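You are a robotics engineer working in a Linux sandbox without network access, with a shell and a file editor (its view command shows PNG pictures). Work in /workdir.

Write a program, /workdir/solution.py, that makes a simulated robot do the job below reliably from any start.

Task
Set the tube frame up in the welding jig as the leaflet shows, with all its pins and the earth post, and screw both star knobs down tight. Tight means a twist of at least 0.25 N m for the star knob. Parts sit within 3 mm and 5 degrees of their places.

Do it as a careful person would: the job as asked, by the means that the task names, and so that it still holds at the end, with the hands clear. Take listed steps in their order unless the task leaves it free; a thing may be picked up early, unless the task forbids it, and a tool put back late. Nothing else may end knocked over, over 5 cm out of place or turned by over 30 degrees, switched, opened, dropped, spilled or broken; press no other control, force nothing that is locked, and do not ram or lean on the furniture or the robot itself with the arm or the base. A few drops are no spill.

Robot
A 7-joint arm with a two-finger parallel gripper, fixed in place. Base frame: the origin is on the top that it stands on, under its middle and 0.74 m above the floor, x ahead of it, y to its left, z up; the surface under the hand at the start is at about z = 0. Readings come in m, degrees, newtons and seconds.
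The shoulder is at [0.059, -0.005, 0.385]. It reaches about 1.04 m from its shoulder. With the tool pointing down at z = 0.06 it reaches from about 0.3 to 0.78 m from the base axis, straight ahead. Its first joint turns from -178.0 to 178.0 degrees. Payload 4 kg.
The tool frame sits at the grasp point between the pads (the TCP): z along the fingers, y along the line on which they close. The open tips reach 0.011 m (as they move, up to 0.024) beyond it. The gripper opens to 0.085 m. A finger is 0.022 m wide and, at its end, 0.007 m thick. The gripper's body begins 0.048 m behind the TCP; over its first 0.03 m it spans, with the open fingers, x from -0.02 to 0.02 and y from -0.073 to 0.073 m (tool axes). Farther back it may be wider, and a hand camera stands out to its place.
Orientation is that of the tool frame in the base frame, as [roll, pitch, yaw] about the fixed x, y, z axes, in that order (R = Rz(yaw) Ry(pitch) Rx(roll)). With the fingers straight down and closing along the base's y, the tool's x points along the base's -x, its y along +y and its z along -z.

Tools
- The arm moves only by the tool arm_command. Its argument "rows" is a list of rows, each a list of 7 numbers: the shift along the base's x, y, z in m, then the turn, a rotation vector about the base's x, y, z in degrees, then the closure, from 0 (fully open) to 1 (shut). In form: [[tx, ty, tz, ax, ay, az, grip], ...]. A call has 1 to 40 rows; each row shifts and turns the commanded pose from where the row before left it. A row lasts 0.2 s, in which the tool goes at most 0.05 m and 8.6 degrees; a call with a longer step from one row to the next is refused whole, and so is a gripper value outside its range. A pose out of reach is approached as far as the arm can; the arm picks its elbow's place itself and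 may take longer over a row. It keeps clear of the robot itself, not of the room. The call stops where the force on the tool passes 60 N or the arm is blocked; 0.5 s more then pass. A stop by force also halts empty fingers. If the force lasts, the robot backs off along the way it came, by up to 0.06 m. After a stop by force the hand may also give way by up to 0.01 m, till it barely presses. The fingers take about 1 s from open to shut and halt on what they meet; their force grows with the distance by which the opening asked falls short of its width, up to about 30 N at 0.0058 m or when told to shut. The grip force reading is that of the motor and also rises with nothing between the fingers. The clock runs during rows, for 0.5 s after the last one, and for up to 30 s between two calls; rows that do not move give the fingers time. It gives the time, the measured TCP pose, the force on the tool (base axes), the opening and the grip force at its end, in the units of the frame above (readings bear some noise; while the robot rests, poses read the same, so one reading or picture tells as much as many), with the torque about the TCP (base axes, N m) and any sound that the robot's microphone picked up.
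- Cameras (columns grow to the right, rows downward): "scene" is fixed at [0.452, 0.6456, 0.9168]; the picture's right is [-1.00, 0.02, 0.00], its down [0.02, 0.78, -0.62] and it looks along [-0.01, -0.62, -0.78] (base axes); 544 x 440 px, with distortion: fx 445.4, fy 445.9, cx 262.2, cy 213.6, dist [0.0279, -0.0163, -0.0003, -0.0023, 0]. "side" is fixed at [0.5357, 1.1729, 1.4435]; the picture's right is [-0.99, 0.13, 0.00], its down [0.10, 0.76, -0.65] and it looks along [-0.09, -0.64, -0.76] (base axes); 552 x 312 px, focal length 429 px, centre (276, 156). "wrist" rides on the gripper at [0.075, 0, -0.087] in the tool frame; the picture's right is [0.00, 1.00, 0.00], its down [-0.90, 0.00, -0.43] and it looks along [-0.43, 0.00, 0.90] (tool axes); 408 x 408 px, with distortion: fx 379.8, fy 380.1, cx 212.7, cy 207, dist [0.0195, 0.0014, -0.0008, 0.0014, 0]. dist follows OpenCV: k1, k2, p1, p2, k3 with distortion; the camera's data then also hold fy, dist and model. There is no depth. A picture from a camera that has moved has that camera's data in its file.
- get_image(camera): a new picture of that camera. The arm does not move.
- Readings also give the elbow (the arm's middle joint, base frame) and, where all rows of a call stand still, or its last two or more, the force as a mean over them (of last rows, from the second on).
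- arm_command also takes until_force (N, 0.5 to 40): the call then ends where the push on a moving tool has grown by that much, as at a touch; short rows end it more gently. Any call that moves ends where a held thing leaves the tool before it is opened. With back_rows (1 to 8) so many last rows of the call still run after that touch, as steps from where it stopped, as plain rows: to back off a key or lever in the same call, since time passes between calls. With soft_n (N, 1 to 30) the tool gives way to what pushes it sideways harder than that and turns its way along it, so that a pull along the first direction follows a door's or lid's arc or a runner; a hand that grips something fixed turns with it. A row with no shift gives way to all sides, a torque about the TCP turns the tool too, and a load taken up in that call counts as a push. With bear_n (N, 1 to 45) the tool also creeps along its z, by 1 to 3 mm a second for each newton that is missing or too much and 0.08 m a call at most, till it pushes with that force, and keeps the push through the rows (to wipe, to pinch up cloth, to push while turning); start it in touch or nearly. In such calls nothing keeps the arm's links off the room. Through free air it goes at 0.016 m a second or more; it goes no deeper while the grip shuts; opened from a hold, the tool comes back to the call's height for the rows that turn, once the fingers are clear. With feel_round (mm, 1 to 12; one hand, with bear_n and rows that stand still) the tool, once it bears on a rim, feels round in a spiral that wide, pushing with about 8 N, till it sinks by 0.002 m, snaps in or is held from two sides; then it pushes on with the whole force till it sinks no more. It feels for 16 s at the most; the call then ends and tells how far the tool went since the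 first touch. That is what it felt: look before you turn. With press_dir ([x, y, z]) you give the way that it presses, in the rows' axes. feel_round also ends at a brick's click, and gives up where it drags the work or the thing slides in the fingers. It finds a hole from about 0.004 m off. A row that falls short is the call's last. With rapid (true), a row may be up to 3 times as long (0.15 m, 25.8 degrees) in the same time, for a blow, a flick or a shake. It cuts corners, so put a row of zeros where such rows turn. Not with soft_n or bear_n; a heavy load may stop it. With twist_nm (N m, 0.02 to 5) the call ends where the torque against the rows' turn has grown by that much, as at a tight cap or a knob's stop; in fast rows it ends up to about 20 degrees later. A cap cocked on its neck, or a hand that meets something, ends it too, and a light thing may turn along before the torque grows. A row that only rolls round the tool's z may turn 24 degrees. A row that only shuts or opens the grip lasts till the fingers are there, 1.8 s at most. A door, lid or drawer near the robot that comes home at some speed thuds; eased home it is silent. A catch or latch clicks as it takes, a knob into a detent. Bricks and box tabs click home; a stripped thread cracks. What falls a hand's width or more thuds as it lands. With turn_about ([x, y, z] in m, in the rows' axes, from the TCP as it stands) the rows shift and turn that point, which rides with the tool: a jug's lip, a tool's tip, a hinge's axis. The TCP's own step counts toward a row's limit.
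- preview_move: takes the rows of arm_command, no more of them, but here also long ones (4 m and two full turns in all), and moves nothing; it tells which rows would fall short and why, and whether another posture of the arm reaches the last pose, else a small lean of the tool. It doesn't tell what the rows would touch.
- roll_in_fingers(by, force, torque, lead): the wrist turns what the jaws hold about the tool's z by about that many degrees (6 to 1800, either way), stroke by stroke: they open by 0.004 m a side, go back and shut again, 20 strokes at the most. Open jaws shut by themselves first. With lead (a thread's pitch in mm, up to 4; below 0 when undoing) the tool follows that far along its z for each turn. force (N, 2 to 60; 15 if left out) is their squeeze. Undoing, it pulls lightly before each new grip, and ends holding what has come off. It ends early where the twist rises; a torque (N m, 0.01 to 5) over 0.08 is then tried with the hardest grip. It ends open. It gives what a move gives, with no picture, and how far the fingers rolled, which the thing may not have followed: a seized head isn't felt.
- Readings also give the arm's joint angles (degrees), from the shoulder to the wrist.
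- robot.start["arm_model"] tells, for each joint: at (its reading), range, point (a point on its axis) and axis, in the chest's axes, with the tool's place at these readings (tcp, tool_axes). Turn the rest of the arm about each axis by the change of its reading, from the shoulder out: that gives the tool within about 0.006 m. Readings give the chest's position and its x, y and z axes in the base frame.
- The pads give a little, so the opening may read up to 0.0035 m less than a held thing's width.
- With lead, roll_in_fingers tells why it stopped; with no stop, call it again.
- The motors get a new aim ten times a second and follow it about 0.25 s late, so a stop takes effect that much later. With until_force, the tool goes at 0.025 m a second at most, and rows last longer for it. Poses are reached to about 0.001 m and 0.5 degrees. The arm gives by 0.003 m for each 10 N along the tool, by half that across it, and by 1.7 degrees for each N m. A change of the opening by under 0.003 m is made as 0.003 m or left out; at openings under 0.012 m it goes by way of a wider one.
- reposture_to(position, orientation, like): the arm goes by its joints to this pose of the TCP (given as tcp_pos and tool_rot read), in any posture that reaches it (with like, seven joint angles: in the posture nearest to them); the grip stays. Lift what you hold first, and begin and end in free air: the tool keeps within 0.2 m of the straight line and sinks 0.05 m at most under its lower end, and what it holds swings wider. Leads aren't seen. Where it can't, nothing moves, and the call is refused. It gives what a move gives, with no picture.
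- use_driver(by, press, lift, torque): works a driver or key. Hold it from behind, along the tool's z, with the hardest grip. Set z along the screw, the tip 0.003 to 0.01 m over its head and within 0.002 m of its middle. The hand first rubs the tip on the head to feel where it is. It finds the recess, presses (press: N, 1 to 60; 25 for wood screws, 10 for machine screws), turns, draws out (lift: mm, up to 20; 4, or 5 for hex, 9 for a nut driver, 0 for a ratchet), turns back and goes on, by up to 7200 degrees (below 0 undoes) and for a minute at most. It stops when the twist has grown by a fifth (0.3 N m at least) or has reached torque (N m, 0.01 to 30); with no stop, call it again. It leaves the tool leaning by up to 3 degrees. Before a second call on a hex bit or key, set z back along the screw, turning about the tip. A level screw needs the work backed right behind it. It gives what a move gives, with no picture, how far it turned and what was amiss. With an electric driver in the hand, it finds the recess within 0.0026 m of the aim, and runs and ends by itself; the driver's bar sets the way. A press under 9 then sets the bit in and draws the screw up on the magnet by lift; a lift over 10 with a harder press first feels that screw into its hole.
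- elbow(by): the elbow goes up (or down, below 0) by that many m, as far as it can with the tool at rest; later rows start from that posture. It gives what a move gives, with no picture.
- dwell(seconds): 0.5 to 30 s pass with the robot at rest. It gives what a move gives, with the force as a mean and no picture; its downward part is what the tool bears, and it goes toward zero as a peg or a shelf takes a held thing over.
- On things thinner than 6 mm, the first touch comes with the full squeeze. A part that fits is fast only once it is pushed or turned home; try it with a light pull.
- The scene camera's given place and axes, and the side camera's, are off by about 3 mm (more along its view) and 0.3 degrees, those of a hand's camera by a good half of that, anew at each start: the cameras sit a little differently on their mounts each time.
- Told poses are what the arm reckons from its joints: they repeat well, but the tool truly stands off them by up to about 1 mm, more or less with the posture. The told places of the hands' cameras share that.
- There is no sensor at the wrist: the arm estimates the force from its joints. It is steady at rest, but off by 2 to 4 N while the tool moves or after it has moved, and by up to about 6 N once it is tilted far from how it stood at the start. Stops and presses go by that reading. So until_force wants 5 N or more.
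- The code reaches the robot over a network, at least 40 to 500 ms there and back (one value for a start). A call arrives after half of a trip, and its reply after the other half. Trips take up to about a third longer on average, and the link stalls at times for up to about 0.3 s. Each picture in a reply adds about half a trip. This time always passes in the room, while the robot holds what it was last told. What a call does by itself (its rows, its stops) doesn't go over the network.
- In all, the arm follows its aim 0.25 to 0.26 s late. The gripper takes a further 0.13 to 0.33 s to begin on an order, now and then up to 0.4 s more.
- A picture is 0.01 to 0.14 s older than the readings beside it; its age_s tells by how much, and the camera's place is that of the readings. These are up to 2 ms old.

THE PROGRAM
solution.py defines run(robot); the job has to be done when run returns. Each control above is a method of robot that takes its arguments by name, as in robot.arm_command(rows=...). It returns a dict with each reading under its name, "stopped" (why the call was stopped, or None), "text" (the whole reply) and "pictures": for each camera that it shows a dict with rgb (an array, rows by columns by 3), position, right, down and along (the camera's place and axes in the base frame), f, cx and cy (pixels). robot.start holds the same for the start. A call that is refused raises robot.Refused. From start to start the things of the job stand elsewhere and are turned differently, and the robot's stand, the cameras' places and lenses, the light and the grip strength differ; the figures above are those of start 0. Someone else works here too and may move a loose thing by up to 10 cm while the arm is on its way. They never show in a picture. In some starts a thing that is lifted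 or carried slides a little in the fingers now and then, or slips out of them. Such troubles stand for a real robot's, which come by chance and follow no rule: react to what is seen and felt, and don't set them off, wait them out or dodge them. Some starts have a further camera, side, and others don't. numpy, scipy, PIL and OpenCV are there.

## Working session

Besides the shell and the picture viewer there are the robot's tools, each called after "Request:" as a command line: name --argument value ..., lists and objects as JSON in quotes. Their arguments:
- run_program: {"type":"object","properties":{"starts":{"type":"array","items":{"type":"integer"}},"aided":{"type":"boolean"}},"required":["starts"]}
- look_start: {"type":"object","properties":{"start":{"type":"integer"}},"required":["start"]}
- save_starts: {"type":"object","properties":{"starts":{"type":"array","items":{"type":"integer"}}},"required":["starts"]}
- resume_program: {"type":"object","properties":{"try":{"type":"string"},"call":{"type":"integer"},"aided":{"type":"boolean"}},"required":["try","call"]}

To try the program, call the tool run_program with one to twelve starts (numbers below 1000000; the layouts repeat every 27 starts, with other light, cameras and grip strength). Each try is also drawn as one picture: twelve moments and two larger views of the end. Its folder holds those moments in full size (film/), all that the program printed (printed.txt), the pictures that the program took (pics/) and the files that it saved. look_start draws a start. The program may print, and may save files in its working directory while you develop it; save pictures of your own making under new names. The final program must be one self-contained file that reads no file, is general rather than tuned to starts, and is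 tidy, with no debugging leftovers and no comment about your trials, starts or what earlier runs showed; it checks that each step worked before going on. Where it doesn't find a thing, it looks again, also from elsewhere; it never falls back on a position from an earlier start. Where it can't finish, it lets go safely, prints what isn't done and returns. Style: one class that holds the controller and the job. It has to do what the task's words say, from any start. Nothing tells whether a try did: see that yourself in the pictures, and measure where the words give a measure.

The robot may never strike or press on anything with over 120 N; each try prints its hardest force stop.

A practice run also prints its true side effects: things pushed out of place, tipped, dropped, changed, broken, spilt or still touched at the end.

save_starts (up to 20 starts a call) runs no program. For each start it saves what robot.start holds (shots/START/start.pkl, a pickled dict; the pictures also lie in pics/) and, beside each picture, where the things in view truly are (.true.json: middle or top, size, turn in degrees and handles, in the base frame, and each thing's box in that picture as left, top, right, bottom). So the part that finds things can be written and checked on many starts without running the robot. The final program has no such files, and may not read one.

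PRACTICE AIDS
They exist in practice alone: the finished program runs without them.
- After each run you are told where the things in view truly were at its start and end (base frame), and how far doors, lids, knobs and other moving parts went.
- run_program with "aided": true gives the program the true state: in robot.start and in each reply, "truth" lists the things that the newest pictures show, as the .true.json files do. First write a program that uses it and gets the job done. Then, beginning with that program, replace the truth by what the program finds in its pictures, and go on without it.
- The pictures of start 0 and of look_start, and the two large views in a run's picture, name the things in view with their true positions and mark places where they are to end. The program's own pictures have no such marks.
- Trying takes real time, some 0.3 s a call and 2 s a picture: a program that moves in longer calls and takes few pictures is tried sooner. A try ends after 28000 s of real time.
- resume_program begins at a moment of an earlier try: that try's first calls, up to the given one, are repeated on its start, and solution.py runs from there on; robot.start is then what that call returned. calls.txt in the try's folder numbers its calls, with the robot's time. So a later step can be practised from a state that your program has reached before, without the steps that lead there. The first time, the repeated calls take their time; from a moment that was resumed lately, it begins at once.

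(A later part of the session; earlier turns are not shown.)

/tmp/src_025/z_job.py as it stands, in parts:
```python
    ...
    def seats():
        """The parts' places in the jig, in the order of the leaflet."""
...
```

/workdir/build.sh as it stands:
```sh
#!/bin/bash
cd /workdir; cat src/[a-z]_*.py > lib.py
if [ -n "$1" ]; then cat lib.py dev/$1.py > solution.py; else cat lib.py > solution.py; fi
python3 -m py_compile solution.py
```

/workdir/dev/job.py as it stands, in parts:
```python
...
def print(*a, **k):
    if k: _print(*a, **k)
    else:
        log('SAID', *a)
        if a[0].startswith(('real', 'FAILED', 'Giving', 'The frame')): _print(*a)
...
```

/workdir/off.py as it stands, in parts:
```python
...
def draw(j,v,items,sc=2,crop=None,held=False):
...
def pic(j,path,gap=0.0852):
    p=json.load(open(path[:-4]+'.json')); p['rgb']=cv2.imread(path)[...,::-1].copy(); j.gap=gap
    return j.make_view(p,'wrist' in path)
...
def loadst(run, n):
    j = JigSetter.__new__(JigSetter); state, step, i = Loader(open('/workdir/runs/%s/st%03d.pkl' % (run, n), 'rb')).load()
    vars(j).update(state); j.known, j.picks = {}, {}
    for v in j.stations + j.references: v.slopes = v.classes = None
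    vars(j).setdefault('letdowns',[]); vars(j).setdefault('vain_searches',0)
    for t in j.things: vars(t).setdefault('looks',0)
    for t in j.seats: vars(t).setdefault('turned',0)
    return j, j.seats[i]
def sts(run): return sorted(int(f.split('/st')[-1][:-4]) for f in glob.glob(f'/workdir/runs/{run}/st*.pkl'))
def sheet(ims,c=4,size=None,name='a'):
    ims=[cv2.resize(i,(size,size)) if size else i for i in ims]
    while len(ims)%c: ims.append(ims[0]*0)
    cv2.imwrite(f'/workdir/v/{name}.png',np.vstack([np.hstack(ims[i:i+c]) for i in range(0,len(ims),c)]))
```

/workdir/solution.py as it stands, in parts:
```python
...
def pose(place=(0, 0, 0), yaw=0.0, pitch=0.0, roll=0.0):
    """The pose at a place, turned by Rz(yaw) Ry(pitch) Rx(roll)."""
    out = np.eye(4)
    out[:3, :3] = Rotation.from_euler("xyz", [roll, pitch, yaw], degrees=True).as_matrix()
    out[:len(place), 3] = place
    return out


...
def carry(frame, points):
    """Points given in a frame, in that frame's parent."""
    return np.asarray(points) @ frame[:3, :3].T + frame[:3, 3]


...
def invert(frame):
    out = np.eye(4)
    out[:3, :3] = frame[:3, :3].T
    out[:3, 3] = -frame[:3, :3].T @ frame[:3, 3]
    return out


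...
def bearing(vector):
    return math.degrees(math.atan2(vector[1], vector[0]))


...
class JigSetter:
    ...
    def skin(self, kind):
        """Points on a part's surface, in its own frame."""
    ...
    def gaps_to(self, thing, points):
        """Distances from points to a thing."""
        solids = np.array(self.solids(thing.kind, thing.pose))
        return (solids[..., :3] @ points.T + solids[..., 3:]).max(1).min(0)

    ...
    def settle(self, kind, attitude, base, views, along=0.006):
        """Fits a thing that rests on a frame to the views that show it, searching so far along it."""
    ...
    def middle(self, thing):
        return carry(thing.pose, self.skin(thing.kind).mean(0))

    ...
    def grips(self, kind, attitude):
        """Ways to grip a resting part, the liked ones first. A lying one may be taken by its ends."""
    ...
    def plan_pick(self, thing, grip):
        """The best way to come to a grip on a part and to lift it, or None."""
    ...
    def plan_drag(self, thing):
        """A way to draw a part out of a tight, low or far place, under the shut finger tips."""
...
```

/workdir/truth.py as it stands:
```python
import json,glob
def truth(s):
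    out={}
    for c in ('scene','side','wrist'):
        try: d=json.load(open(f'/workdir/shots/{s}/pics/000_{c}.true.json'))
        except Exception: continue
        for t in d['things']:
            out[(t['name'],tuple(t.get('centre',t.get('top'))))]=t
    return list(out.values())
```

```bash
cd /workdir; cat src/b_body.py; cat src/z_job.py
```

```text
    # ------------------------------------------------------------------ shapes and clearance

    @staticmethod
    def prism(outline, bottom, top, frame=np.eye(4)):
        """The solid over a convex, anticlockwise outline."""
        outline = np.asarray(outline, float)
        along = unit(np.roll(outline, -1, 0) - outline)
        out = np.c_[along[:, 1], -along[:, 0]]
        planes = np.tile([0.0, 0.0, 1.0, -top], (PLANES, 1))
        planes[1] = 0, 0, -1, bottom
        planes[2:2 + len(out)] = np.c_[out, np.zeros(len(out)), -(out * outline).sum(1)]
        return planes @ invert(frame)

    def box(self, low, high, frame=np.eye(4)):
        outline = [low[:2], (high[0], low[1]), high[:2], (low[0], high[1])]
        return self.prism(outline, low[2], high[2], frame)

    def drum(self, radius, bottom, top, frame=np.eye(4)):
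        angles = np.arange(PLANES - 2) * 2 * np.pi / (PLANES - 2)
        return self.prism(1.02 * radius * np.c_[np.cos(angles), np.sin(angles)], bottom, top, frame)

    @staticmethod
    def outline(kind):
        """A long part seen from above; a mitred tube has its longer side at +y."""
        x, y = BLOCKS[kind][:2] / 2
        cut = 2 * y if kind in MITRED else 0
        return np.array([(cut - x, -y), (x - cut, -y), (x, y), (-x, y)])

    def solids(self, kind, frame, girth=max):
        """The solids that a thing consists of; a taper counts with its girth."""
        if kind in PROFILES:
            steps = itertools.pairwise(PROFILES[kind])
            return [self.drum(girth(a[0], b[0]), a[1], b[1], frame) for a, b in steps if b[1] > a[1]]
        if kind in BLOCKS:
            return [self.prism(self.outline(kind), 0, BLOCKS[kind][2], frame)]
        if kind == "unseen":
            return [self.box((-2, 0.15, 0), (2, 2, 0.27), frame)]
        if kind == "leaflet":
            return [self.prism(EASEL, -EASEL_WIDTH / 2, EASEL_WIDTH / 2, frame @ pose(yaw=90, roll=90))]
        x, y, height = JIG_SIZE * (0.5, 0.5, 1)
        tabs = [self.box((-x - 0.018, side - 0.011, -height), (x + 0.018, side + 0.011, 0.009 - height),
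                         frame) for side in (-0.09, 0.09)]
        studs = [solid for stud in STUDS for solid in self.solids("stud", frame @ pose(stud))]
        return [self.box((-x, -y, -height), (x, y, 0), frame)] + tabs + studs

    def stand(self):
        """The robot's own plate, pedestal, column, and its pole with the head."""
        return [self.box((-0.1, -0.137, 0.068), (0.122, 0.213, 0.102)),
                self.drum(0.125, 0, 0.07),
                self.drum(0.052, 0.1, 0.43, pose(self.shoulder[:2])),
                self.drum(0.035, 0.1, 0.92, pose((-0.06, 0.17))),
                self.box((-0.1, 0.105, 0.76), (0.045, 0.235, 0.93))]

    def obstacles(self, without=(), margin_of_doubt=True):
        """All solids known to stand in the way."""
        found = self.stand()
        for thing in self.things:
            if not any(thing is other for other in without):
                grown = (0, 0, 0, thing.doubt if margin_of_doubt else 0)
                found += [solid - grown for solid in self.solids(thing.kind, thing.pose)]
        return np.array(found)

    def furniture(self):
        """The solids that stay where they are."""
        return self.obstacles([thing for thing in self.things if thing.kind not in FURNITURE and not thing.seat], False)

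    def airspace(self):
        """The obstacles, and a layer over the table and the jig for things that may have moved there."""
        layers = [self.box((-2, -2, -1), (2, 2, self.level + 0.045))]
        if self.calibrated:
            layers.append(self.box(JIG_SIZE * (-0.5, -0.5, 0), JIG_SIZE * (0.5, 0.5, 0.9), self.jig.pose))
        return np.vstack([self.obstacles(), layers])

    def skin(self, kind):
        """Points on a part's surface, in its own frame."""
        if kind in PROFILES:
            ring = np.array([heading(angle) for angle in range(0, 360, 30)])
            return np.vstack([ring * radius + UP * z for radius, z in PROFILES[kind]])
        if kind == "jig":
            return np.array(list(itertools.product((-0.5, 0.5), (-0.5, 0.5), (-1, 0)))) * JIG_SIZE
        if kind == "leaflet":
            return np.array([(x, *corner) for x in np.linspace(-0.5, 0.5, 9) * EASEL_WIDTH for corner in EASEL])
        corners = self.outline(kind)
        rim = np.vstack([np.linspace(a, b, int(norm(b - a) / 0.012) + 2)
                         for a, b in zip(corners, np.roll(corners, -1, 0))])
        return np.vstack([np.c_[rim, np.full(len(rim), z)] for z in (0, BLOCKS[kind][2])])

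    @staticmethod
    def tip_reach(gap):
        """How far the finger tips stand out beyond the TCP at an opening."""
        return math.sqrt(0.05715 ** 2 - (gap / 2 - 0.0049) ** 2) - 0.0323

    def hand_balls(self, gap):
        """Balls (x, y, z, radius) in the tool frame that outline the hand and the wrist."""
        tip = self.tip_reach(gap) / MM
        finger = [(x, y, tip - up, 0) for x in (-11, -5.5, 0, 5.5, 11) for y in (0, 7)
                  for up in (0, 6, 12, 20, 28)]
        finger += [(x, y, tip - up, 0) for x in (-7.5, 0, 7.5)
                   for y, up in ((13, 6), (13, 13), (13.5, 20), (15, 27))]
        finger += [(x, y, tip - up, 5) for x in (-10, 0, 10)
                   for y, up in ((3, 39), (12, 38), (24, 46), (3, 52))]
        finger = np.array(finger, float) + (0, gap / 2 / MM, 0, 0)
        middle = (gap / 2 / MM + 20 + 56) / 2
        side = [(x, y, z, 12) for x in (-7, 7) for y, z in ((middle, -52), (56, -76), (24, -68))]
        side = np.vstack([finger, side])
        body = [(x, y, -58, 10) for x in (-10, 10) for y in (-10, 10)]
        body += [(-42, y, z, 16) for y in (-6, 6) for z in (-95, -115)]
        body += [(80, y, -100, 19) for y in (-8, 8)] + [(55, 0, -112, 14)]
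        body += [(62, y, -149, 23) for y in (-26, 0, 26)]
        body += [(0, 0, -z, 46) for z in (125, 160, 200, 240, 280, 310)]
        return np.vstack([side, side * (1, -1, 1, 1), np.add(body, (0, 0, 0, 3))]) * MM

    def load_balls(self, kind, in_hand):
        points = carry(in_hand, self.skin(kind))
        return np.c_[points, np.zeros(len(points))]

    def clearance(self, tools, balls, solids, floor=True):
        """For each tool pose, the least distance of the balls from the solids, table and wall."""
        points = placed(np.reshape(tools, (-1, 4, 4)), balls[:, :3])
        return self.distance(points, balls[:, 3], solids, floor).min(1)

    def distance(self, points, radii, solids, floor=True):
        """Distances up to 0.05 from balls (poses x balls x 3) to solids, table and wall."""
        least = np.full(points.shape[:2], 0.05)
        if floor:
            least = np.minimum(least, points[..., 2] - self.level - radii)
        if self.table is not None:
            off_table = (points @ self.table[2:6, :3].T + self.table[2:6, 3]).max(-1)
            in_own_room = 0.45 - norm(points[..., :2])
            least = np.minimum(least, np.maximum(-off_table, in_own_room) - radii)
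        middles = points.mean(1)
        spread = (norm(points - middles[:, None]) + radii).max(1)
        for solid in solids:
            near = (middles @ solid[:, :3].T + solid[:, 3]).max(-1) < spread + 0.05
            if near.any():
                apart = (solid[:, :3] @ points[near].reshape(-1, 3).T + solid[:, 3:]).max(0)
                least[near] = np.minimum(least[near], apart.reshape(-1, len(radii)) - radii)
        return least

    def gaps_to(self, thing, points):
        """Distances from points to a thing."""
        solids = np.array(self.solids(thing.kind, thing.pose))
        return (solids[..., :3] @ points.T + solids[..., 3:]).max(1).min(0)

    # ------------------------------------------------------------------ kinematics

    def learn_arm(self):
        start = self.robot.start
        model = start["arm_model"]
        chest = pose(start["chest position"])
        chest[:3, :3] = np.array(start["chest axes"]).T
        self.home = np.array(model["at"])
        self.limits = np.array(model["range"]).T
        self.pivots = carry(chest, model["point"])
        self.axes = unit(np.array(model["axis"]) @ chest[:3, :3].T)
        tool = pose(model["tcp"])
        tool[:3, :3] = Rotation.from_matrix(np.array(model["tool_axes"]).T).as_matrix()
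        self.home_tool = chest @ tool
        self.shoulder = np.array([*self.pivots[0, :2], self.pivots[1, 2]])
        joints = [self.shoulder, self.pivots[3], self.pivots[5], self.home_tool[:3, 3]]
        self.links = norm(np.diff(joints, axis=0))

    def forward(self, joints):
        """Tool poses, elbows and wrists for rows of joint angles."""
        joints = np.atleast_2d(joints)
        chain = np.tile(np.eye(4), (len(joints), 1, 1))
        places = []
        for axis, pivot, turn in zip(self.axes, self.pivots, (joints - self.home).T):
            places.append(chain[:, :3, :3] @ pivot + chain[:, :3, 3])
            step = np.tile(np.eye(4), (len(joints), 1, 1))
            step[:, :3, :3] = Rotation.from_rotvec(turn[:, None] * axis, degrees=True).as_matrix()
            step[:, :3, 3] = pivot - step[:, :3, :3] @ pivot
            chain = chain @ step
        return chain @ self.home_tool, places[3], places[5]

    def in_reach(self, tools):
        """Whether the wrist is neither too near the shoulder nor too far from it."""
        tools = np.asarray(tools)
        span = norm(tools[..., :3, 3] - tools[..., :3, 2] * self.links[2] - self.shoulder)
        return (span > 0.254) & (span < 0.722)

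    def postures(self, tool):
        """Joint angles that reach a tool pose, and how awkward each posture is."""
        if not self.in_reach(tool):
            return np.zeros((0, 7)), np.zeros(0)
        upper, fore, hand = self.links
        wrist = tool[:3, 3] - tool[:3, 2] * hand - self.shoulder
        span = norm(wrist)
        bend = math.acos((span ** 2 - upper ** 2 - fore ** 2) / (2 * upper * fore))
        lift = math.atan2(fore * math.sin(bend), upper + fore * math.cos(bend))
        swivel = np.arange(-48, 49, 6) + 0.01
        aim = Rotation.from_euler("ZY", [math.atan2(wrist[1], wrist[0]), math.acos(wrist[2] / span)])
        arm = (aim * Rotation.from_euler("z", swivel[:, None], degrees=True)
               * Rotation.from_euler("y", -lift))
        rest = ((arm * Rotation.from_euler("y", bend)).inv()
                * Rotation.from_matrix(tool[:3, :3] @ np.diag([-1.0, -1.0, 1.0])))

        def both_ways(turns):
            m = turns.as_matrix()
            angles = np.degrees([np.arctan2(m[:, 1, 2], m[:, 0, 2]), np.arccos(m[:, 2, 2].clip(-1, 1)),
                                 np.arctan2(m[:, 2, 1], -m[:, 2, 0])]).T
            return angles, angles * (1, -1, 1) + (180, 0, 180)

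        bends = np.full(len(swivel), math.degrees(bend))
        joints = np.vstack([np.c_[a, bends, b] for a in both_ways(arm) for b in both_ways(rest)])
        joints = wrap(joints * (1, 1, -1, 1, -1, 1, -1))
        spare = np.array([8, 8, 8, 0, 12, 8, 14])
        fine = ((joints > self.limits[0] + spare) & (joints < self.limits[1] - spare)).all(1)
        fine &= (joints[:, 0] < BEHIND_POLE) & (np.abs(joints[:, 2]) < 100)
        awkward = ((np.tile(swivel, 4) / 30) ** 2 + (joints[:, 2] / 70) ** 2
                   + (joints[:, 4] / 90) ** 2 + (joints[:, 6] / 125) ** 4
                   + (np.minimum(joints[:, 1] + 8, 0) / 12) ** 2)
        return joints[fine], awkward[fine]

    def arm_clearance(self, joints, solids):
        """The least clearance of upper arm and forearm in each of these postures."""
        _, elbows, wrists = self.forward(joints)
        shares = np.linspace(0, 1, 7)[:, None]
        links = np.concatenate([self.shoulder + (elbows - self.shoulder)[:, None] * shares[3:],
                                elbows[:, None] + (wrists - elbows)[:, None] * shares[1:]], 1)
        radii = np.array([50, 52, 60, 70, 60, 50, 45, 45, 50, 55]) * MM
        return self.distance(links, radii, solids).min(1)

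    def easiest(self, tool, near=None, count=1):
        """The best postures for a tool pose that keep the arm off its stand, with their costs."""
        joints, cost = self.postures(tool)
        if len(joints):
            room = self.arm_clearance(joints, self.stand())
            joints, cost = joints[room > 0.012], (cost + 40 * (0.05 - room))[room > 0.012]
            if near is not None:
                cost = cost + np.abs(joints - near).sum(1) / 150
        order = np.argsort(cost)[:3 * count:3]
        return joints[order], cost[order]

    def moving_balls(self):
        balls = self.hand_balls(self.gap)
        if self.held:
            balls = np.vstack([balls, self.load_balls(self.held.kind, self.held.in_hand)])
        return balls

    def detours(self, here, end, scatter):
        """Postures to go by: over both ends of a way, round the stand, and some at random."""
        stops = []
        for joints in (here, end):
            tool = self.forward(joints)[0][0]
            offset = (tool[:3, 3] - self.shoulder) * (1, 1, 0)
            for rise, share in ((0.07, 0), (0.13, 0.3), (0.2, 1), (0, 0.6)):
                inward = (unit(offset) * 0.42 - offset) * share
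                stops += list(self.easiest(shifted(tool, UP * rise + inward), joints, 2)[0])
            stops += list(joints + self.dice.normal(size=(scatter, 7)) * (30, 15, 30, 12, 20, 12, 20))
        for side, spin, (out, height) in itertools.product(range(-150, 91, 30), (here[6], end[6]),
                                                           ((0.3, 0.2), (0.42, 0.22), (0.42, 0.33))):
            hub = self.shoulder * (1, 1, 0) + heading(side) * out + UP * height
            stops += list(self.easiest(pose(hub, side + spin, roll=180))[0])
        stops = np.array(stops).reshape(-1, 7)
        return stops[((stops > self.limits[0] + 4) & (stops < self.limits[1] - 4)).all(1)]

    def route(self, goal, barred=()):
        """Postures that lead to a tool pose clear of everything, not through the barred ones."""
        balls, solids = self.moving_balls(), self.airspace()
        here = np.array(self.reading["joint angles"])

        def rooms(joints):
            return self.arm_clearance(joints, solids), self.clearance(self.forward(joints)[0], balls, solids)

        def free(a, b):
            steps = np.linspace(a, b, int(np.abs(b - a).max() / 2.5) + 3)
            if any(np.abs(steps[1:] - joints).max(1).min() < 3 for joints in barred):
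                return False
            return all(room.min() >= min(wanted, room[0] - 0.001, room[-1] - 0.001)
                       for room, wanted in zip(rooms(steps), (0.008, 0.02)))

        ends, extra = self.easiest(goal, here, 3)
        if not len(ends):
            raise Setback("the place is out of reach")
        if free(here, ends[0]):
            return [ends[0]]
        for scatter in (0, 60):
            stops = self.detours(here, ends[0], scatter)
            arm, hand = rooms(stops)
            nodes = np.vstack([here, ends, stops[(arm > 0.01) & (hand > 0.02)]])
            costs = np.abs(nodes[:, None] - nodes).max(-1) + 25
            passed = set()
            for _ in range(400):
                lengths, before = dijkstra(costs, indices=0, return_predecessors=True)
                totals = lengths[1:1 + len(ends)] + 60 * extra
                if not np.isfinite(totals.min()):
                    break
                way = [1 + int(np.argmin(totals))]
                while way[0] != 0:
                    way.insert(0, before[way[0]])
                for a, b in itertools.pairwise(way):
                    if (a, b) not in passed and not free(nodes[a], nodes[b]):
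                        costs[a, b] = costs[b, a] = np.inf
                        break
                    passed.add((a, b))
                else:
                    return list(nodes[way[1:]])
        raise Setback("no clear way to the place")

    # ------------------------------------------------------------------ the job

    def __init__(self, robot):
        self.robot = robot
        self.closure = self.level = 0.0
        self.things, self.known, self.picks = [], {}, {}
        self.dice = np.random.default_rng(0)
        self.held = self.table = self.jig = None
        self.stations, self.references, self.bare_jig, self.letdowns = [], [], [], []
        self.seats = self.leaflet_order()
        self.note(robot.start)
        self.mount = self.told_mount = invert(self.tool) @ self.told_camera(robot.start["pictures"]["wrist"])
        self.learn_arm()
        self.calibrated, self.vain_searches = False, 0
        self.first_view = self.make_view(robot.start["pictures"]["wrist"], True)

    @staticmethod
    def leaflet_order():
        """The parts' places in the jig, in the order of the leaflet."""
        def seat(kind, x, y, z=0.0, yaw=0):
            return Record(kind=kind, pose=pose((x, y, z), yaw), loose=False, turned=0, moves=0, setbacks=[])

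        tube, bar = BLOCKS["long"][2], BLOCKS["bar"][2]
        return ([seat("pin", *hole, -SHANK) for hole in np.vstack([OUTER_PINS, INNER_PINS])]
                + [seat("long", 0, 0.075, yaw=0), seat("long", 0, -0.075, yaw=180),
                   seat("short", 0.125, 0, yaw=-90), seat("short", -0.125, 0, yaw=90),
                   seat("cross", 0.075, 0, yaw=90), seat("cross", -0.075, 0, yaw=90)]
                + [seat("bar", *stud, tube, 90) for stud in STUDS]
                + [seat("knob", *stud, tube + bar) for stud in STUDS]
                + [seat("post", *EARTH_HOLE, -SHANK)])

    def open_seats(self):
        """The seats that are empty, or whose knob is not tight yet."""
        return [seat for seat in self.seats if seat.loose or not self.filled(seat)]

    @staticmethod
    def repeats(seat):
        """How many times running the same setback has come at a seat; slips come by chance and do not count."""
        latest = next(itertools.groupby(reversed(seat.setbacks)), ("", []))
        return len(list(latest[1])) if "slipped" not in latest[0] else 0

    def advance(self, seat):
        """Makes one move towards filling a seat."""
        if seat.loose:
            return self.tighten(seat)
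        plan = self.plan(seat)
        try:
            if not self.approach(plan):
                return
            if plan.slide is not None:
                return self.drag(plan)
            self.pick(plan)
        except Setback:
            self.let_down(plan.thing)
            raise
        self.put(plan)
        if plan.seat is not None or plan.thing.astray:
            self.inspect(seat, plan.seat is not None)
        if plan.seat is not None and not self.filled(seat):
            raise Setback("it does not lie in its place")

    def work(self):
        """Fills the seats in their order, with as many moves and fresh starts as that takes."""
        upset, sought = False, {}
        while self.open_seats():
            seat = self.open_seats()[0]
            seat.moves += 1
            if seat.moves > 50 or self.repeats(seat) > 5:
                raise Setback(f"the {NAMES[seat.kind]} did not get to its place")
            if self.vain_searches > 3:
                raise Setback(f"parts are lost: {', '.join(NAMES[kind] for kind in self.missing(PARTS))}")
            try:
                if upset or self.missing(PARTS) not in ({}, sought):
                    self.recover(seat)
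                    sought = self.missing(PARTS)
                else:
                    self.advance(seat)
                upset = False
            except TROUBLES as setback:
                print(f"{NAMES[seat.kind]}: {setback}")
                seat.setbacks.append(str(setback))
                upset = True

    def run(self):
        """Does the job, leaves the hand empty and clear, and tells what is not done."""
        try:
            self.survey()
            self.work()
        except TROUBLES as setback:
            print(f"Giving up: {setback}.")
        with contextlib.suppress(*TROUBLES):
            self.free_hand()
        with contextlib.suppress(*TROUBLES):
            if self.held:
                self.set_down()
        undone = [f"{NAMES[seat.kind]} at {np.round(seat.pose[:2, 3] / MM)} mm {'loose' if seat.loose else 'not set'}"
                  for seat in self.open_seats()]
        print("Not done: " + "; ".join(undone) if undone else "The frame is set up and clamped.")
```

```bash
cd /workdir; cat src/a_head.py; cat res.sh; cat dev/job.py; cat t62.py
```

```text
"""Sets a tube frame up in a welding jig: pins, tubes, clamp bars, star knobs, earth post.

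Lengths are in metres and angles in degrees. A pose is a 4 x 4 matrix in the base frame.
A part's own frame has its origin in the middle of its foot, z up and x along its length.
A solid is a convex body, given as rows of planes (nx, ny, nz, d) with n . p + d <= 0 inside.
"""
import contextlib
import itertools
import math
from types import SimpleNamespace as Record

import cv2
import numpy as np
from scipy.linalg import block_diag
from scipy.sparse.csgraph import dijkstra
from scipy.spatial.transform import Rotation

MM = 0.001
UP = np.array([0.0, 0.0, 1.0])

# The jig, in its own frame: the origin is the middle of its top, the red ring is at +x, +y.
JIG_SIZE = np.array([350, 250, 40]) * MM
OUTER_PINS = np.array([(100, -100), (-100, -100), (100, 100), (-100, 100)]) * MM
INNER_PINS = np.array([(100, 0), (150, 0), (-100, 0), (-150, 0)]) * MM
EARTH_HOLE = np.array([150, 100]) * MM
HOLES = np.array([(x, y) for x in range(-150, 151, 50) for y in range(-100, 101, 50)
                  if (abs(x), y) != (50, 0)]) * MM
STUDS = np.array([(50, 0), (-50, 0)]) * MM
SHANK, THREAD, PITCH = 18 * MM, 9 * MM, 1.5 * MM
HOLE_RADIUS, RING_RADII = 8 * MM, (10 * MM, 17 * MM)
LOBES, BORE_RADIUS = 7, 5.1 * MM
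STAR_RADIUS, STAR_DEPTH, STAR_STAND = 19.2 * MM, 2.6 * MM, 18 * MM

# Round parts as (radius, height) along their outline; long parts as (length, width, height).
PROFILES = {
    "pin": np.array([(6.3, 0), (7.8, 1.5), (7.8, 18), (12, 18), (12, 32.5), (9, 39)]) * MM,
    "post": np.array([(6.3, 0), (7.8, 1.5), (7.8, 18), (12, 18), (12, 26), (8, 26), (8, 55),
                      (10, 55), (10, 59), (8, 61)]) * MM,
    "knob": np.array([(10.5, 0), (10.5, 12), (19.2, 12), (19.2, 25.5)]) * MM,
    "stud": np.array([(12, 0), (12, 18), (9, 22), (5, 22), (5, 47)]) * MM,
}
BLOCKS = {
    "long": np.array([274, 25, 25]) * MM,
    "short": np.array([174, 25, 25]) * MM,
    "cross": np.array([124, 25, 25]) * MM,
    "bar": np.array([170, 28, 12]) * MM,
    "rack": np.array([244, 100, 24]) * MM,
}
RACK_HOLES = np.array([(x, y) for x in range(-100, 101, 50) for y in (-27.5, 27.5)]) * MM
MITRED, SHANKED = ("long", "short"), ("pin", "post")
TUBES, TUBE_CORNER, TUBE_WALL = ("long", "short", "cross"), 1.7 * MM, 2 * MM
FURNITURE = ("jig", "leaflet")
PARTS = {"bar": 2, "post": 1, "long": 2, "short": 2, "cross": 2, "knob": 2, "pin": 8}
NAMES = {"bar": "clamp bar", "post": "earth post", "long": "long mitred tube", "short": "short mitred tube",
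         "cross": "cross tube", "knob": "star knob", "pin": "stop pin"}

# The leaflet's easel from the side as (back, up), starting at its front edge, and its width.
EASEL = np.array([(0, 0), (190, 0), (190, 4), (156, 262), (151, 263), (0, 4)]) * MM
EASEL_WIDTH = 420 * MM

# The ways a thing rests: a round one's pitch or a long one's roll, then the height, half length
# and half width of what shows of it from above.
ATTITUDES = {
    "long": {"upright": (0, 25, 137, 12.5), "lying": (-90, 25, 137, 12.5), "inverted": (90, 25, 137, 12.5)},
    "short": {"upright": (0, 25, 87, 12.5), "lying": (-90, 25, 87, 12.5), "inverted": (90, 25, 87, 12.5)},
    "cross": {"upright": (0, 25, 62, 12.5)},
    "bar": {"upright": (0, 12, 85, 14), "lying": (90, 28, 85, 6)},
    "rack": {"upright": (0, 24, 122, 50)},
    "pin": {"upright": (0, 37, 10, 10), "lying": (90, 17, 19, 9), "inverted": (180, 21, 11, 11)},
    "post": {"upright": (0, 59, 10, 10), "lying": (90, 17, 30, 9), "inverted": (180, 59, 10, 10)},
    "knob": {"upright": (0, 25, 18, 18), "lying": (-90, 27, 11, 17), "inverted": (180, 16, 18, 18),
             "leaning": (-58, 25, 16, 18)},
}
TOPPLED = ("lying", "leaning")
NEUTRAL, BLUE, COPPER, FOREIGN = range(4)
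COLOURS = {"bar": BLUE, "post": COPPER, "rack": FOREIGN}

# Where the fingers go on a resting part: the width between them, the places along the part,
# and how high their lowest corner stays over the surface, the liked values first.
GRIPS = {
    ("pin", "upright"): (24, (0,), (20,)),
    ("pin", "lying"): (24, (10, 6, 13), (2,)),
    ("pin", "inverted"): (24, (0,), (7, 11)),
    ("post", "upright"): (24, (0,), (20,)),
    ("post", "lying"): (24, (-8, -3), (2,)),
    ("post", "inverted"): (24, (0,), (30,)),
    ("knob", "upright"): (37, (0,), (11,)),
    ("knob", "lying"): (37, (-6,), (6,)),
    ("knob", "leaning"): (37, (-5,), (6,)),
    ("knob", "inverted"): (37, (0,), (2,)),
    ("long", "upright"): (25, (0, 20, -20, 40, -40), (7, 13, 18)),
    ("short", "upright"): (25, (28, -28, 0, 42, -42), (7, 13, 18)),
    ("cross", "upright"): (25, (28, -28, 0, 42, -42), (7, 13, 18)),
    ("bar", "upright"): (28, (0, 22, -22, 42, -42), (2.5, 5)),
    ("bar", "lying"): (12, (0, 22, -22), (18,)),
    **{(kind, attitude): (25, (0, 20, -20), (18,)) for kind in MITRED for attitude in ("lying", "inverted")},
}
TIPPING = 56
TILTS = (0, 5, -5, 10, -10, 17, -17, 24, -24, 31, -31, 38, -38, 45, -45, 52, -52, 59)
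HOVER, PEEK = 85 * MM, 42 * MM

# A part's way into its seat, as offsets (along, outward, up, pitch) from it. A long tube is pushed
# against its pins, a short one comes in from outside the mitres, a cross tube dips one end first.
ENTRIES = {
    "pin": [(0, 0, 22, 0), (0, 0, -1, 0)],
    "post": [(0, 0, 22, 0), (0, 0, -1, 0)],
    "long": [(0, -1.5, 26, 0), (0, -1.5, 1.5, 0), (0, 1.4, 1.5, 0), (0, 1.4, -1, 0)],
    "short": [(0, 2.3, 30, 0), (0, 2.3, 21, 0), (0, 0.2, 18.5, 0), (0, 0.2, -1, 0)],
    "cross": [(-1.2, 0, 32, 2.5), (-1.2, 0, 25, 2.5), (1.2, 0, 25, 2.5), (1, 0, 19, 0), (0, 0, -1, 0)],
    "bar": [(0, 0, 26, 0), (0, 0, -1, 0)],
    "knob": [(0, 0, 15, 0), (0, 0, 5, 0)],
}

# The twist in N m that a knob has to withstand, and the degrees that the wrist gives for each N m.
TIGHTENING, WRIST_GIVE = 0.4, 1.7
FULL_GAP, KNOB_GAP = 0.0852, 0.047

# The angle of the first joint from which the upper arm is behind the robot's pole; the planes of a solid.
BEHIND_POLE, PLANES = 112, 14


def pose(place=(0, 0, 0), yaw=0.0, pitch=0.0, roll=0.0):
    """The pose at a place, turned by Rz(yaw) Ry(pitch) Rx(roll)."""
    out = np.eye(4)
    out[:3, :3] = Rotation.from_euler("xyz", [roll, pitch, yaw], degrees=True).as_matrix()
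    out[:len(place), 3] = place
    return out


def shifted(frame, shift):
    out = frame.copy()
    out[:3, 3] += shift
    return out


def stepped(frame, shift, turn):
    """A pose after a shift and a turn, given as a rotation vector about the base's axes."""
    out = shifted(frame, shift)
    out[:3, :3] = Rotation.from_rotvec(turn, degrees=True).as_matrix() @ frame[:3, :3]
    return out


def carry(frame, points):
    """Points given in a frame, in that frame's parent."""
    return np.asarray(points) @ frame[:3, :3].T + frame[:3, 3]


def placed(frames, points):
    """The same points in each of several frames, as frames x points x 3."""
    return np.asarray(points) @ frames[:, :3, :3].transpose(0, 2, 1) + frames[:, None, :3, 3]


def invert(frame):
    out = np.eye(4)
    out[:3, :3] = frame[:3, :3].T
    out[:3, 3] = -frame[:3, :3].T @ frame[:3, 3]
    return out


def twisted(twists):
    """The pose, or poses, of a shift and a rotation vector in radians."""
    rows = np.reshape(twists, (-1, 6))
    out = np.tile(np.eye(4), (len(rows), 1, 1))
    out[:, :3, :3], out[:, :3, 3] = Rotation.from_rotvec(rows[:, 3:]).as_matrix(), rows[:, :3]
    return out.reshape(*np.shape(twists)[:-1], 4, 4)


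def twist_of(frame):
    return np.r_[frame[:3, 3], Rotation.from_matrix(frame[:3, :3]).as_rotvec()]


def adjoint(frame):
    """The matrix that takes a small twist from a frame to that frame's parent."""
    turn = frame[:3, :3]
    return np.block([[turn, np.cross(frame[:3, 3], turn.T).T], [np.zeros((3, 3)), turn]])


def leeway(x, y, z, roll, pitch, yaw, frame=np.eye(4)):
    """The weight matrix for a twist that may be so many mm and degrees along a frame's axes."""
    spread = np.r_[np.array([x, y, z]) * MM, np.radians([roll, pitch, yaw])] + 1e-6
    scaled = adjoint(invert(frame)) / spread[:, None]
    return scaled.T @ scaled


def turn_between(a, b):
    """The rotation vector about the base's axes that turns pose a into pose b."""
    return Rotation.from_matrix(b[:3, :3] @ a[:3, :3].T).as_rotvec(degrees=True)


def bearing(vector):
    return math.degrees(math.atan2(vector[1], vector[0]))


def heading(angle):
    return np.array([math.cos(math.radians(angle)), math.sin(math.radians(angle)), 0.0])


def wrap(angle):
    return (angle + 180) % 360 - 180


def norm(vectors):
    return np.linalg.norm(vectors, axis=-1)


def unit(vectors):
    return vectors / np.maximum(norm(vectors), 1e-12)[..., None]


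def ramp(values, zero, one):
    return ((values - zero) / (one - zero)).clip(0, 1)


def new_thing(kind, frame, attitude="upright", doubt=0.0, score=0.0):
    """What is known of a thing: how it rests, how far that may be off, and its seat once it has one."""
    return Record(kind=kind, pose=frame, attitude=attitude, doubt=doubt, score=score, racked=False, astray=False,
                  seat=None, looks=0)


class Setback(Exception):
    """A step did not work; the message says why."""


# What may end a step: a setback, or a fit that has too little to go on.
TROUBLES = (Setback, ValueError, IndexError, cv2.error)


class JigSetter:
    """The controller and the job."""
#!/bin/bash
# usage: res.sh RUN CALL [UPTO [DROPS]] ; or res.sh none 0 [UPTO [DROPS]]
cd /workdir
if [ "$1" = none ]; then R=None; else R="('$1', $2)"; grep "===.* call $2\$" runs/$1/log.txt; fi
sed -i "s/^RESUME = .*/RESUME = $R/; s/^UPTO = .*/UPTO = ${3:-19}/; s/^DROPS = .*/DROPS = ${4:-0}/" dev/job.py
./build.sh job


import os, pickle, time, traceback, glob
RESUME = ('038_start75', 763)
UPTO = 12
DROPS = 0
np.set_printoptions(precision=2, suppress=True, linewidth=220)
T0, CAP = time.time(), 4200
LOG = open('log.txt', 'w')
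def log(*a): print(*a, file=LOG, flush=True)
def tw(T): t = twist_of(T); return np.r_[t[:3] * 1000, np.degrees(t[3:])]
KEYS = ['stopped', 'text', 'time_s', 'tcp_pos', 'tool_rot', 'ft_force', 'ft_torque', 'finger_gap', 'gripper_force', 'joint angles', 'elbow', 'chest position', 'chest axes', 'pictures', 'arm_model', 'truth', 'mean force']
class Spy:
    def __init__(s, r): s.r = r; s.start = r.start; s.Refused = r.Refused; s.n = 0
    def __getattr__(s, name):
        def call(**k):
            try: o = getattr(s.r, name)(**k)
            except s.r.Refused as e: log('   REFUSED', name, str(e)[:150], k.get('like')); raise
            s.n += 1
            if name == 'get_image': log(' #%d image' % s.n); s.truth = o.get('truth'); return o
            a = {x: y for x, y in k.items() if x not in ('rows', 'position', 'orientation', 'like')}
            if 'rows' in k: r = np.array(k['rows']); a['d'] = np.r_[r[:, :3].sum(0) * 1000, r[:, 3:6].sum(0), r[-1, 6]].round(2).tolist()
            log(' #%d t%.0f' % (s.n, o['time_s']), name[:7], a, '->', np.array(o['tcp_pos']) * 1000, np.array(o['tool_rot']), 'F', np.array(o['ft_force']), 'gap %.1f' % (o['finger_gap'] * 1000),
                'Tz %.2f' % o['ft_torque'][2], ('q %s' % np.round(o['joint angles']).astype(int)) if name[0] == 'r' or 'twist_nm' in k else '', 'STOP ' + o['stopped'] if o['stopped'] else '', {x: o[x] for x in o if x not in KEYS and not x.startswith(('joints allow', 'stopped in'))} or '',
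                )
            return o
        return call
def wrapm(name, after):
    f = getattr(JigSetter, name, None)
    if f is None: return
    def g(self, *a, **k):
        pre = self.held.in_hand if self.held else None; t = time.process_time()
        r = f(self, *a, **k); after(self, a, r, pre, time.process_time() - t); return r
    setattr(JigSetter, name, g)
def tilt(T): return round(math.degrees(math.asin(np.clip(T[2, 0], -1, 1))))

def keep(self, a, v, pre, t):
    v.n = self.robot.n; v.run = os.path.basename(os.getcwd())
    w = Record(**{**vars(v), 'rgb': v.rgb.astype(np.uint8), 'slopes': None, 'classes': None, 'held': Record(**vars(self.held)) if self.held else None, 'things': pickle.loads(pickle.dumps(self.things)), 'truth': self.robot.truth})
    pickle.dump(w, open('view%03d.pkl' % self.robot.n, 'wb'))
wrapm('snap', keep)
wrapm('plan', lambda s, a, p, pre, t: log('PLAN %.1fs' % t, ('drag', p.thing.kind, p.slide) if p.slide is not None else (p.thing.kind, p.thing.attitude, p.thing.pose[:3, 3] * 1000, 'seat' if p.seat else 'spot', 'cost %.1f' % p.cost, 'tilt', tilt(p.tool), tilt(p.goal @ invert(p.in_hand)), 'open %.0f' % (p.opening * 1000), 'hand', p.in_hand[:3, 3] * 1000, len(p.lift))))
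wrapm('relocate', lambda s, a, r, pre, t: log('RELOC %.1fs' % t, r, a[0].kind, a[0].attitude, a[0].pose[:3, 3] * 1000, 'yaw %.1f like %.2f' % (bearing(a[0].pose[:, 0]), s.likeness(a[0].kind, a[0].pose, [a[1]], s.furniture())[0])))
wrapm('check_hold', lambda s, a, r, pre, t: log('HOLD', tw(pose((0, 0, -0.017)) @ s.held.in_hand @ invert(pre) @ pose((0, 0, 0.017))), 'like %.2f' % s.likeness(s.held.kind, a[0].tool @ s.held.in_hand, [a[0]], held=True)[0]))
wrapm('jig_in', lambda s, a, r, pre, t: log('JIG', tw(invert(a[0].tool) @ r @ invert(s.jig.pose) @ a[0].tool)))



NAME = {'pin': 'stop pin', 'post': 'earth', 'knob': 'knob', 'long': 'long', 'short': 'short', 'cross': 'cross', 'bar': 'clamp bar'}
def told(s, t):
    if t is None: return None
    c = carry(t.pose, (s.skin(t.kind).min(0) + s.skin(t.kind).max(0)) / 2)
    x = min([x for x in s.robot.truth or [] if NAME[t.kind] in x['name']], key=lambda x: norm(np.array(x['centre']) - c), default=None)
    b = Rotation.from_matrix(s.base_of(t)[:3, :3]).as_euler('xyz', degrees=True)
    return '%s %s jig%s roll %.0f pitch %.0f s%.2f | true off %s tilt %s' % (t.kind, t.attitude, (carry(invert(s.jig.pose), c) * 1000).round(), b[0], b[1], t.score, x and ((c - x['centre']) * 1000).round(), x and x.get('tilt'))
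SETTLE = JigSetter.settle
def seenlog(s, a, r, pre, t):
    T = s.things; s.things = [x for x in T if x.seat is not a[0]]
    seated = s.jig_in(a[1][0]) @ a[0].pose; seen = s.settle(a[0].kind, 'upright', seated, a[1]); o = tw(invert(seated) @ seen.pose); s.things = T
    log('SEEN', bool(s.filled(a[0])), 'felt' if a[2] else 'unfelt', a[0].kind, a[0].pose[:2, 3] * 1000, o[[0, 1, 5]], '%.2f' % seen.score, 'ASTRAY' * any(x.astray for x in s.things))
wrapm('check_seat', seenlog)
wrapm('find_stray', lambda s, a, r, pre, t: log('STRAY %.1fs' % t, [v.n for v in a[1]], [v.n for v in a[2]] if len(a) > 2 else '', told(s, r)))
wrapm('take_stock', lambda s, a, r, pre, t: r and len(r) < 4 and log('STOCK', [told(s, x) for x in r if x.kind in NAME]))

wrapm('screw', lambda s, a, r, pre, t: log('SCREW', a[0].turned))
wrapm('enter', lambda s, a, r, pre, t: log('ENTER', r))
wrapm('review', lambda s, a, r, pre, t: log('REVIEW %.1fs' % t, 'missing', s.missing({**PARTS, 'rack': 1})))
wrapm('survey', lambda s, a, r, pre, t: log('SURVEY', [(t.kind, t.attitude[0], (t.pose[:2, 3] * 1000).round().tolist(), round(float(t.score), 2)) for t in s.things[1:]]))
_print = print
def print(*a, **k):
    if k: _print(*a, **k)
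    else:
        log('SAID', *a)
        if a[0].startswith(('real', 'FAILED', 'Giving', 'The frame')): _print(*a)
def aimlog(s, a, r, pre, t):
    log('      e', (s.tool[:3, 3] - a[0][-1][:3, 3]) * 1000, turn_between(a[0][-1], s.tool))
wrapm('command', aimlog)


class Saver(pickle.Pickler):
    def persistent_id(s, o):
        if isinstance(o, np.ndarray) and o.nbytes > 1e6: return s.big.get(id(o), 'none')
class Loader(pickle.Unpickler):
    def persistent_load(s, p):
        return None if p == 'none' else pickle.load(open('/workdir/runs/%s/view%03d.pkl' % p, 'rb')).rgb.astype(np.float32)
def all_views(j): return j.stations + j.references + getattr(j, 'bare_jig', [])
def save(j, step, seat):
    with open('st%03d.pkl' % j.robot.n, 'wb') as f:
        p = Saver(f); p.big = {id(v.rgb): (v.run, v.n) for v in all_views(j)}
        p.dump(({k: v for k, v in vars(j).items() if k not in ('robot', 'known', 'picks', 'survey')}, step, [x is seat for x in j.seats].index(True)))
def load(run, n):
    j = JigSetter.__new__(JigSetter); state, step, i = Loader(open('/workdir/runs/%s/st%03d.pkl' % (run, n), 'rb')).load()
    vars(j).update(state); j.known, j.picks = {}, {}
    if not hasattr(j, 'bare_jig'):
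        first = min(int(f[-7:-4]) for f in glob.glob('/workdir/runs/%s/st???.pkl' % run))
        j.bare_jig = Loader(open('/workdir/runs/%s/st%03d.pkl' % (run, first), 'rb')).load()[0]['references']
    for v in all_views(j): v.slopes = v.classes = None
    vars(j).setdefault('letdowns',[]); vars(j).setdefault('vain_searches',0)
    for t in j.things: vars(t).setdefault('looks',0)
    for t in j.seats: vars(t).setdefault('turned',0)
    return j, step, i
class Enough(BaseException): pass
def stepwrap(name):
    f = getattr(JigSetter, name)
    def g(self, seat):
        i = [x is seat for x in self.seats].index(True); save(self, name, seat)
        log('===', name.upper(), 'seat', i, seat.kind, seat.pose[:2, 3] * 1000, 'call', self.robot.n)
        if i >= UPTO or time.time() - T0 > CAP or len(seat.setbacks) > 9: log('SAID', 'CUT'); _print('CUT at seat', i); raise Enough
        return f(self, seat)
    setattr(JigSetter, name, g)
stepwrap('advance'); stepwrap('recover')

PUT = JigSetter.put
def dropping_put(self, plan):
    seat = plan.seat
    if DROPS and seat is not None and not getattr(seat, 'dropped', False):
        seat.dropped = True
        rng = np.random.default_rng([DROPS, int(abs(self.jig.pose[0, 3]) * 1e7), self.robot.n])
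        if rng.uniform() < (0.3 if seat.kind == 'pin' and DROPS < 100 else 0.9):
            phase = rng.choice(['mid', 'hover', 'peek', 'lift'], p=[0.45, 0.3, 0.17, 0.08])
            over = shifted(plan.goal @ invert(self.held.in_hand), UP * HOVER)
            if phase == 'mid':
                way = [np.array(self.reading['joint angles'])] + self.route(over)
                u = rng.uniform(0.15, 0.95) * (len(way) - 1); q = way[int(u)] + (way[int(u) + 1] - way[int(u)]) * (u % 1)
                self.travel(self.forward(q)[0][0])
            elif phase != 'lift':
                self.travel(over)
                self.line(shifted(over, -UP * (HOVER - PEEK) * (1 if phase == 'peek' else rng.uniform())))
            log('DROP', phase, seat.kind, (carry(invert(self.jig.pose), self.tool[:3, 3]) * 1000).round())
            self.held = None; self.set_gap(self.gap + 0.008); self.set_gap(0)
            raise Setback('it has slipped')
    return PUT(self, plan)
JigSetter.put = dropping_put


def run(robot):
    t0 = time.time(); spy = Spy(robot)
    try:
        if RESUME:
            j, step, i = load(*RESUME); j.robot = spy; spy.n = RESUME[1]; spy.truth = None
            for seat in j.seats: seat.moves = min(seat.moves, 2); seat.setbacks = seat.setbacks[-2:]
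            j.survey = (lambda: j.recover(j.seats[i])) if step == 'recover' else (lambda: None)
        else:
            j = JigSetter(spy)
        j.run()
        save(j, 'end', j.seats[-1])
    except Enough:
        pass
    except Exception:
        log(traceback.format_exc()); print('FAILED', traceback.format_exc().splitlines()[-1])
    print('real', round(time.time() - t0), 'calls', spy.n)
from off import *
run='038_start76'
j,seat=loadst(run,229)
t=[t for t in j.things if t.kind=='pin' and not t.seat][0]
print(t.attitude,t.astray,j.middle(t),bearing(t.pose[:,2]),t.doubt, j.plan_drag(t))
print([(o.kind,round(float(j.gaps_to(o,carry(t.pose,j.skin('pin'))).min()),3)) for o in j.things if o is not t and j.gaps_to(o,carry(t.pose,j.skin('pin'))).min()<0.05])
p=j.plan_drag(t)
if p: print(p.slide, p.tool[:3,2], p.tool[:3,3])
class S: pass
for s in ([],['a'],['a','b','b'],['b','it has slipped','it has slipped'],['b','b','a']):
    S.setbacks=s; print(j.repeats(S),end=' ')
```

```bash
cd /workdir; export OMP_NUM_THREADS=1; ./build.sh final >/dev/null; cmp solution.py final_1215.py; ls -d runs/036_start58 && cat > t66.py <<'E'
from off import *
import time
run='036_start58'
for n in sts(run):
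    j,seat=loadst(run,n)
    if seat is j.seats[7]: break
print(n, j.jig.pose[:3,3], [ (t.kind,t.pose[:3,3].round(3),round(bearing(t.pose[:,0])),t.doubt) for t in j.things if t.kind in('leaflet','pin','rack') and not t.seat])
V=[pic(j,'runs/043_start220/pics/235_wrist.png',0.0),pic(j,'runs/043_start220/pics/241_wrist.png')]
j.things=[t for t in j.things if not (t.kind=='pin' and not t.seat)]
best=None
for yaw in range(0,360,30):
    s=j.settle('pin','lying',pose((0.642,0.344,j.level),yaw),V[1:],0.01)
    if best is None or s.score>best.score: best=s
print(best.score,j.middle(best),best.pose[:3,2],best.doubt)
j.things.append(best); t=best; t.doubt=0.001
lf=[t for t in j.things if t.kind=='leaflet'][0]
print('in leaflet frame',carry(invert(lf.pose),j.middle(t)), 'gap',j.gaps_to(lf,carry(t.pose,j.skin('pin'))).min())
pickle.dump(best,open('v/pin220.pkl','wb'))
sheet([draw(j,v,[('pin',t.pose),('leaflet',lf.pose)]) for v in V],2)
j.picks={}
t0=time.time()
print([ (g.place,g.yaw,g.tilt) for g in j.grips('pin','lying') if j.plan_pick(t,g)], time.time()-t0)
print(j.plan_drag(t), time.time()-t0)
E
python t66.py; cat runs/043_start220/pics/235_wrist.json | head -c 600
```

```text
runs/036_start58
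349 [0.32   0.1001 0.04  ] [('leaflet', array([ 0.523,  0.123, -0.   ]), -93, 0.002), ('rack', array([0.36 , 0.485, 0.   ]), 0, 0.0015), ('pin', array([0.226, 0.602, 0.039]), 90, 0.0015)]
0.0 [0.6407 0.344  0.012 ] [1. 0. 0.] 0.0015
in leaflet frame [-0.2263  0.1066  0.012 ] gap 0.004310355522647413
[] 1.11152982711792
None 6.9030420780181885
{"position": [0.538, 0.4272, 0.1974], "right": [-0.683, -0.7304, -0.0003], "down": [-0.6091, 0.5698, -0.5517], "along": [0.4032, -0.3766, -0.834], "f": 379.8, "cx": 212.7, "cy": 207.0, "fy": 380.1, "dist": [0.0195, 0.0014, -0.0008, 0.0014, 0], "model": "radial", "age_s": 0.042}
```

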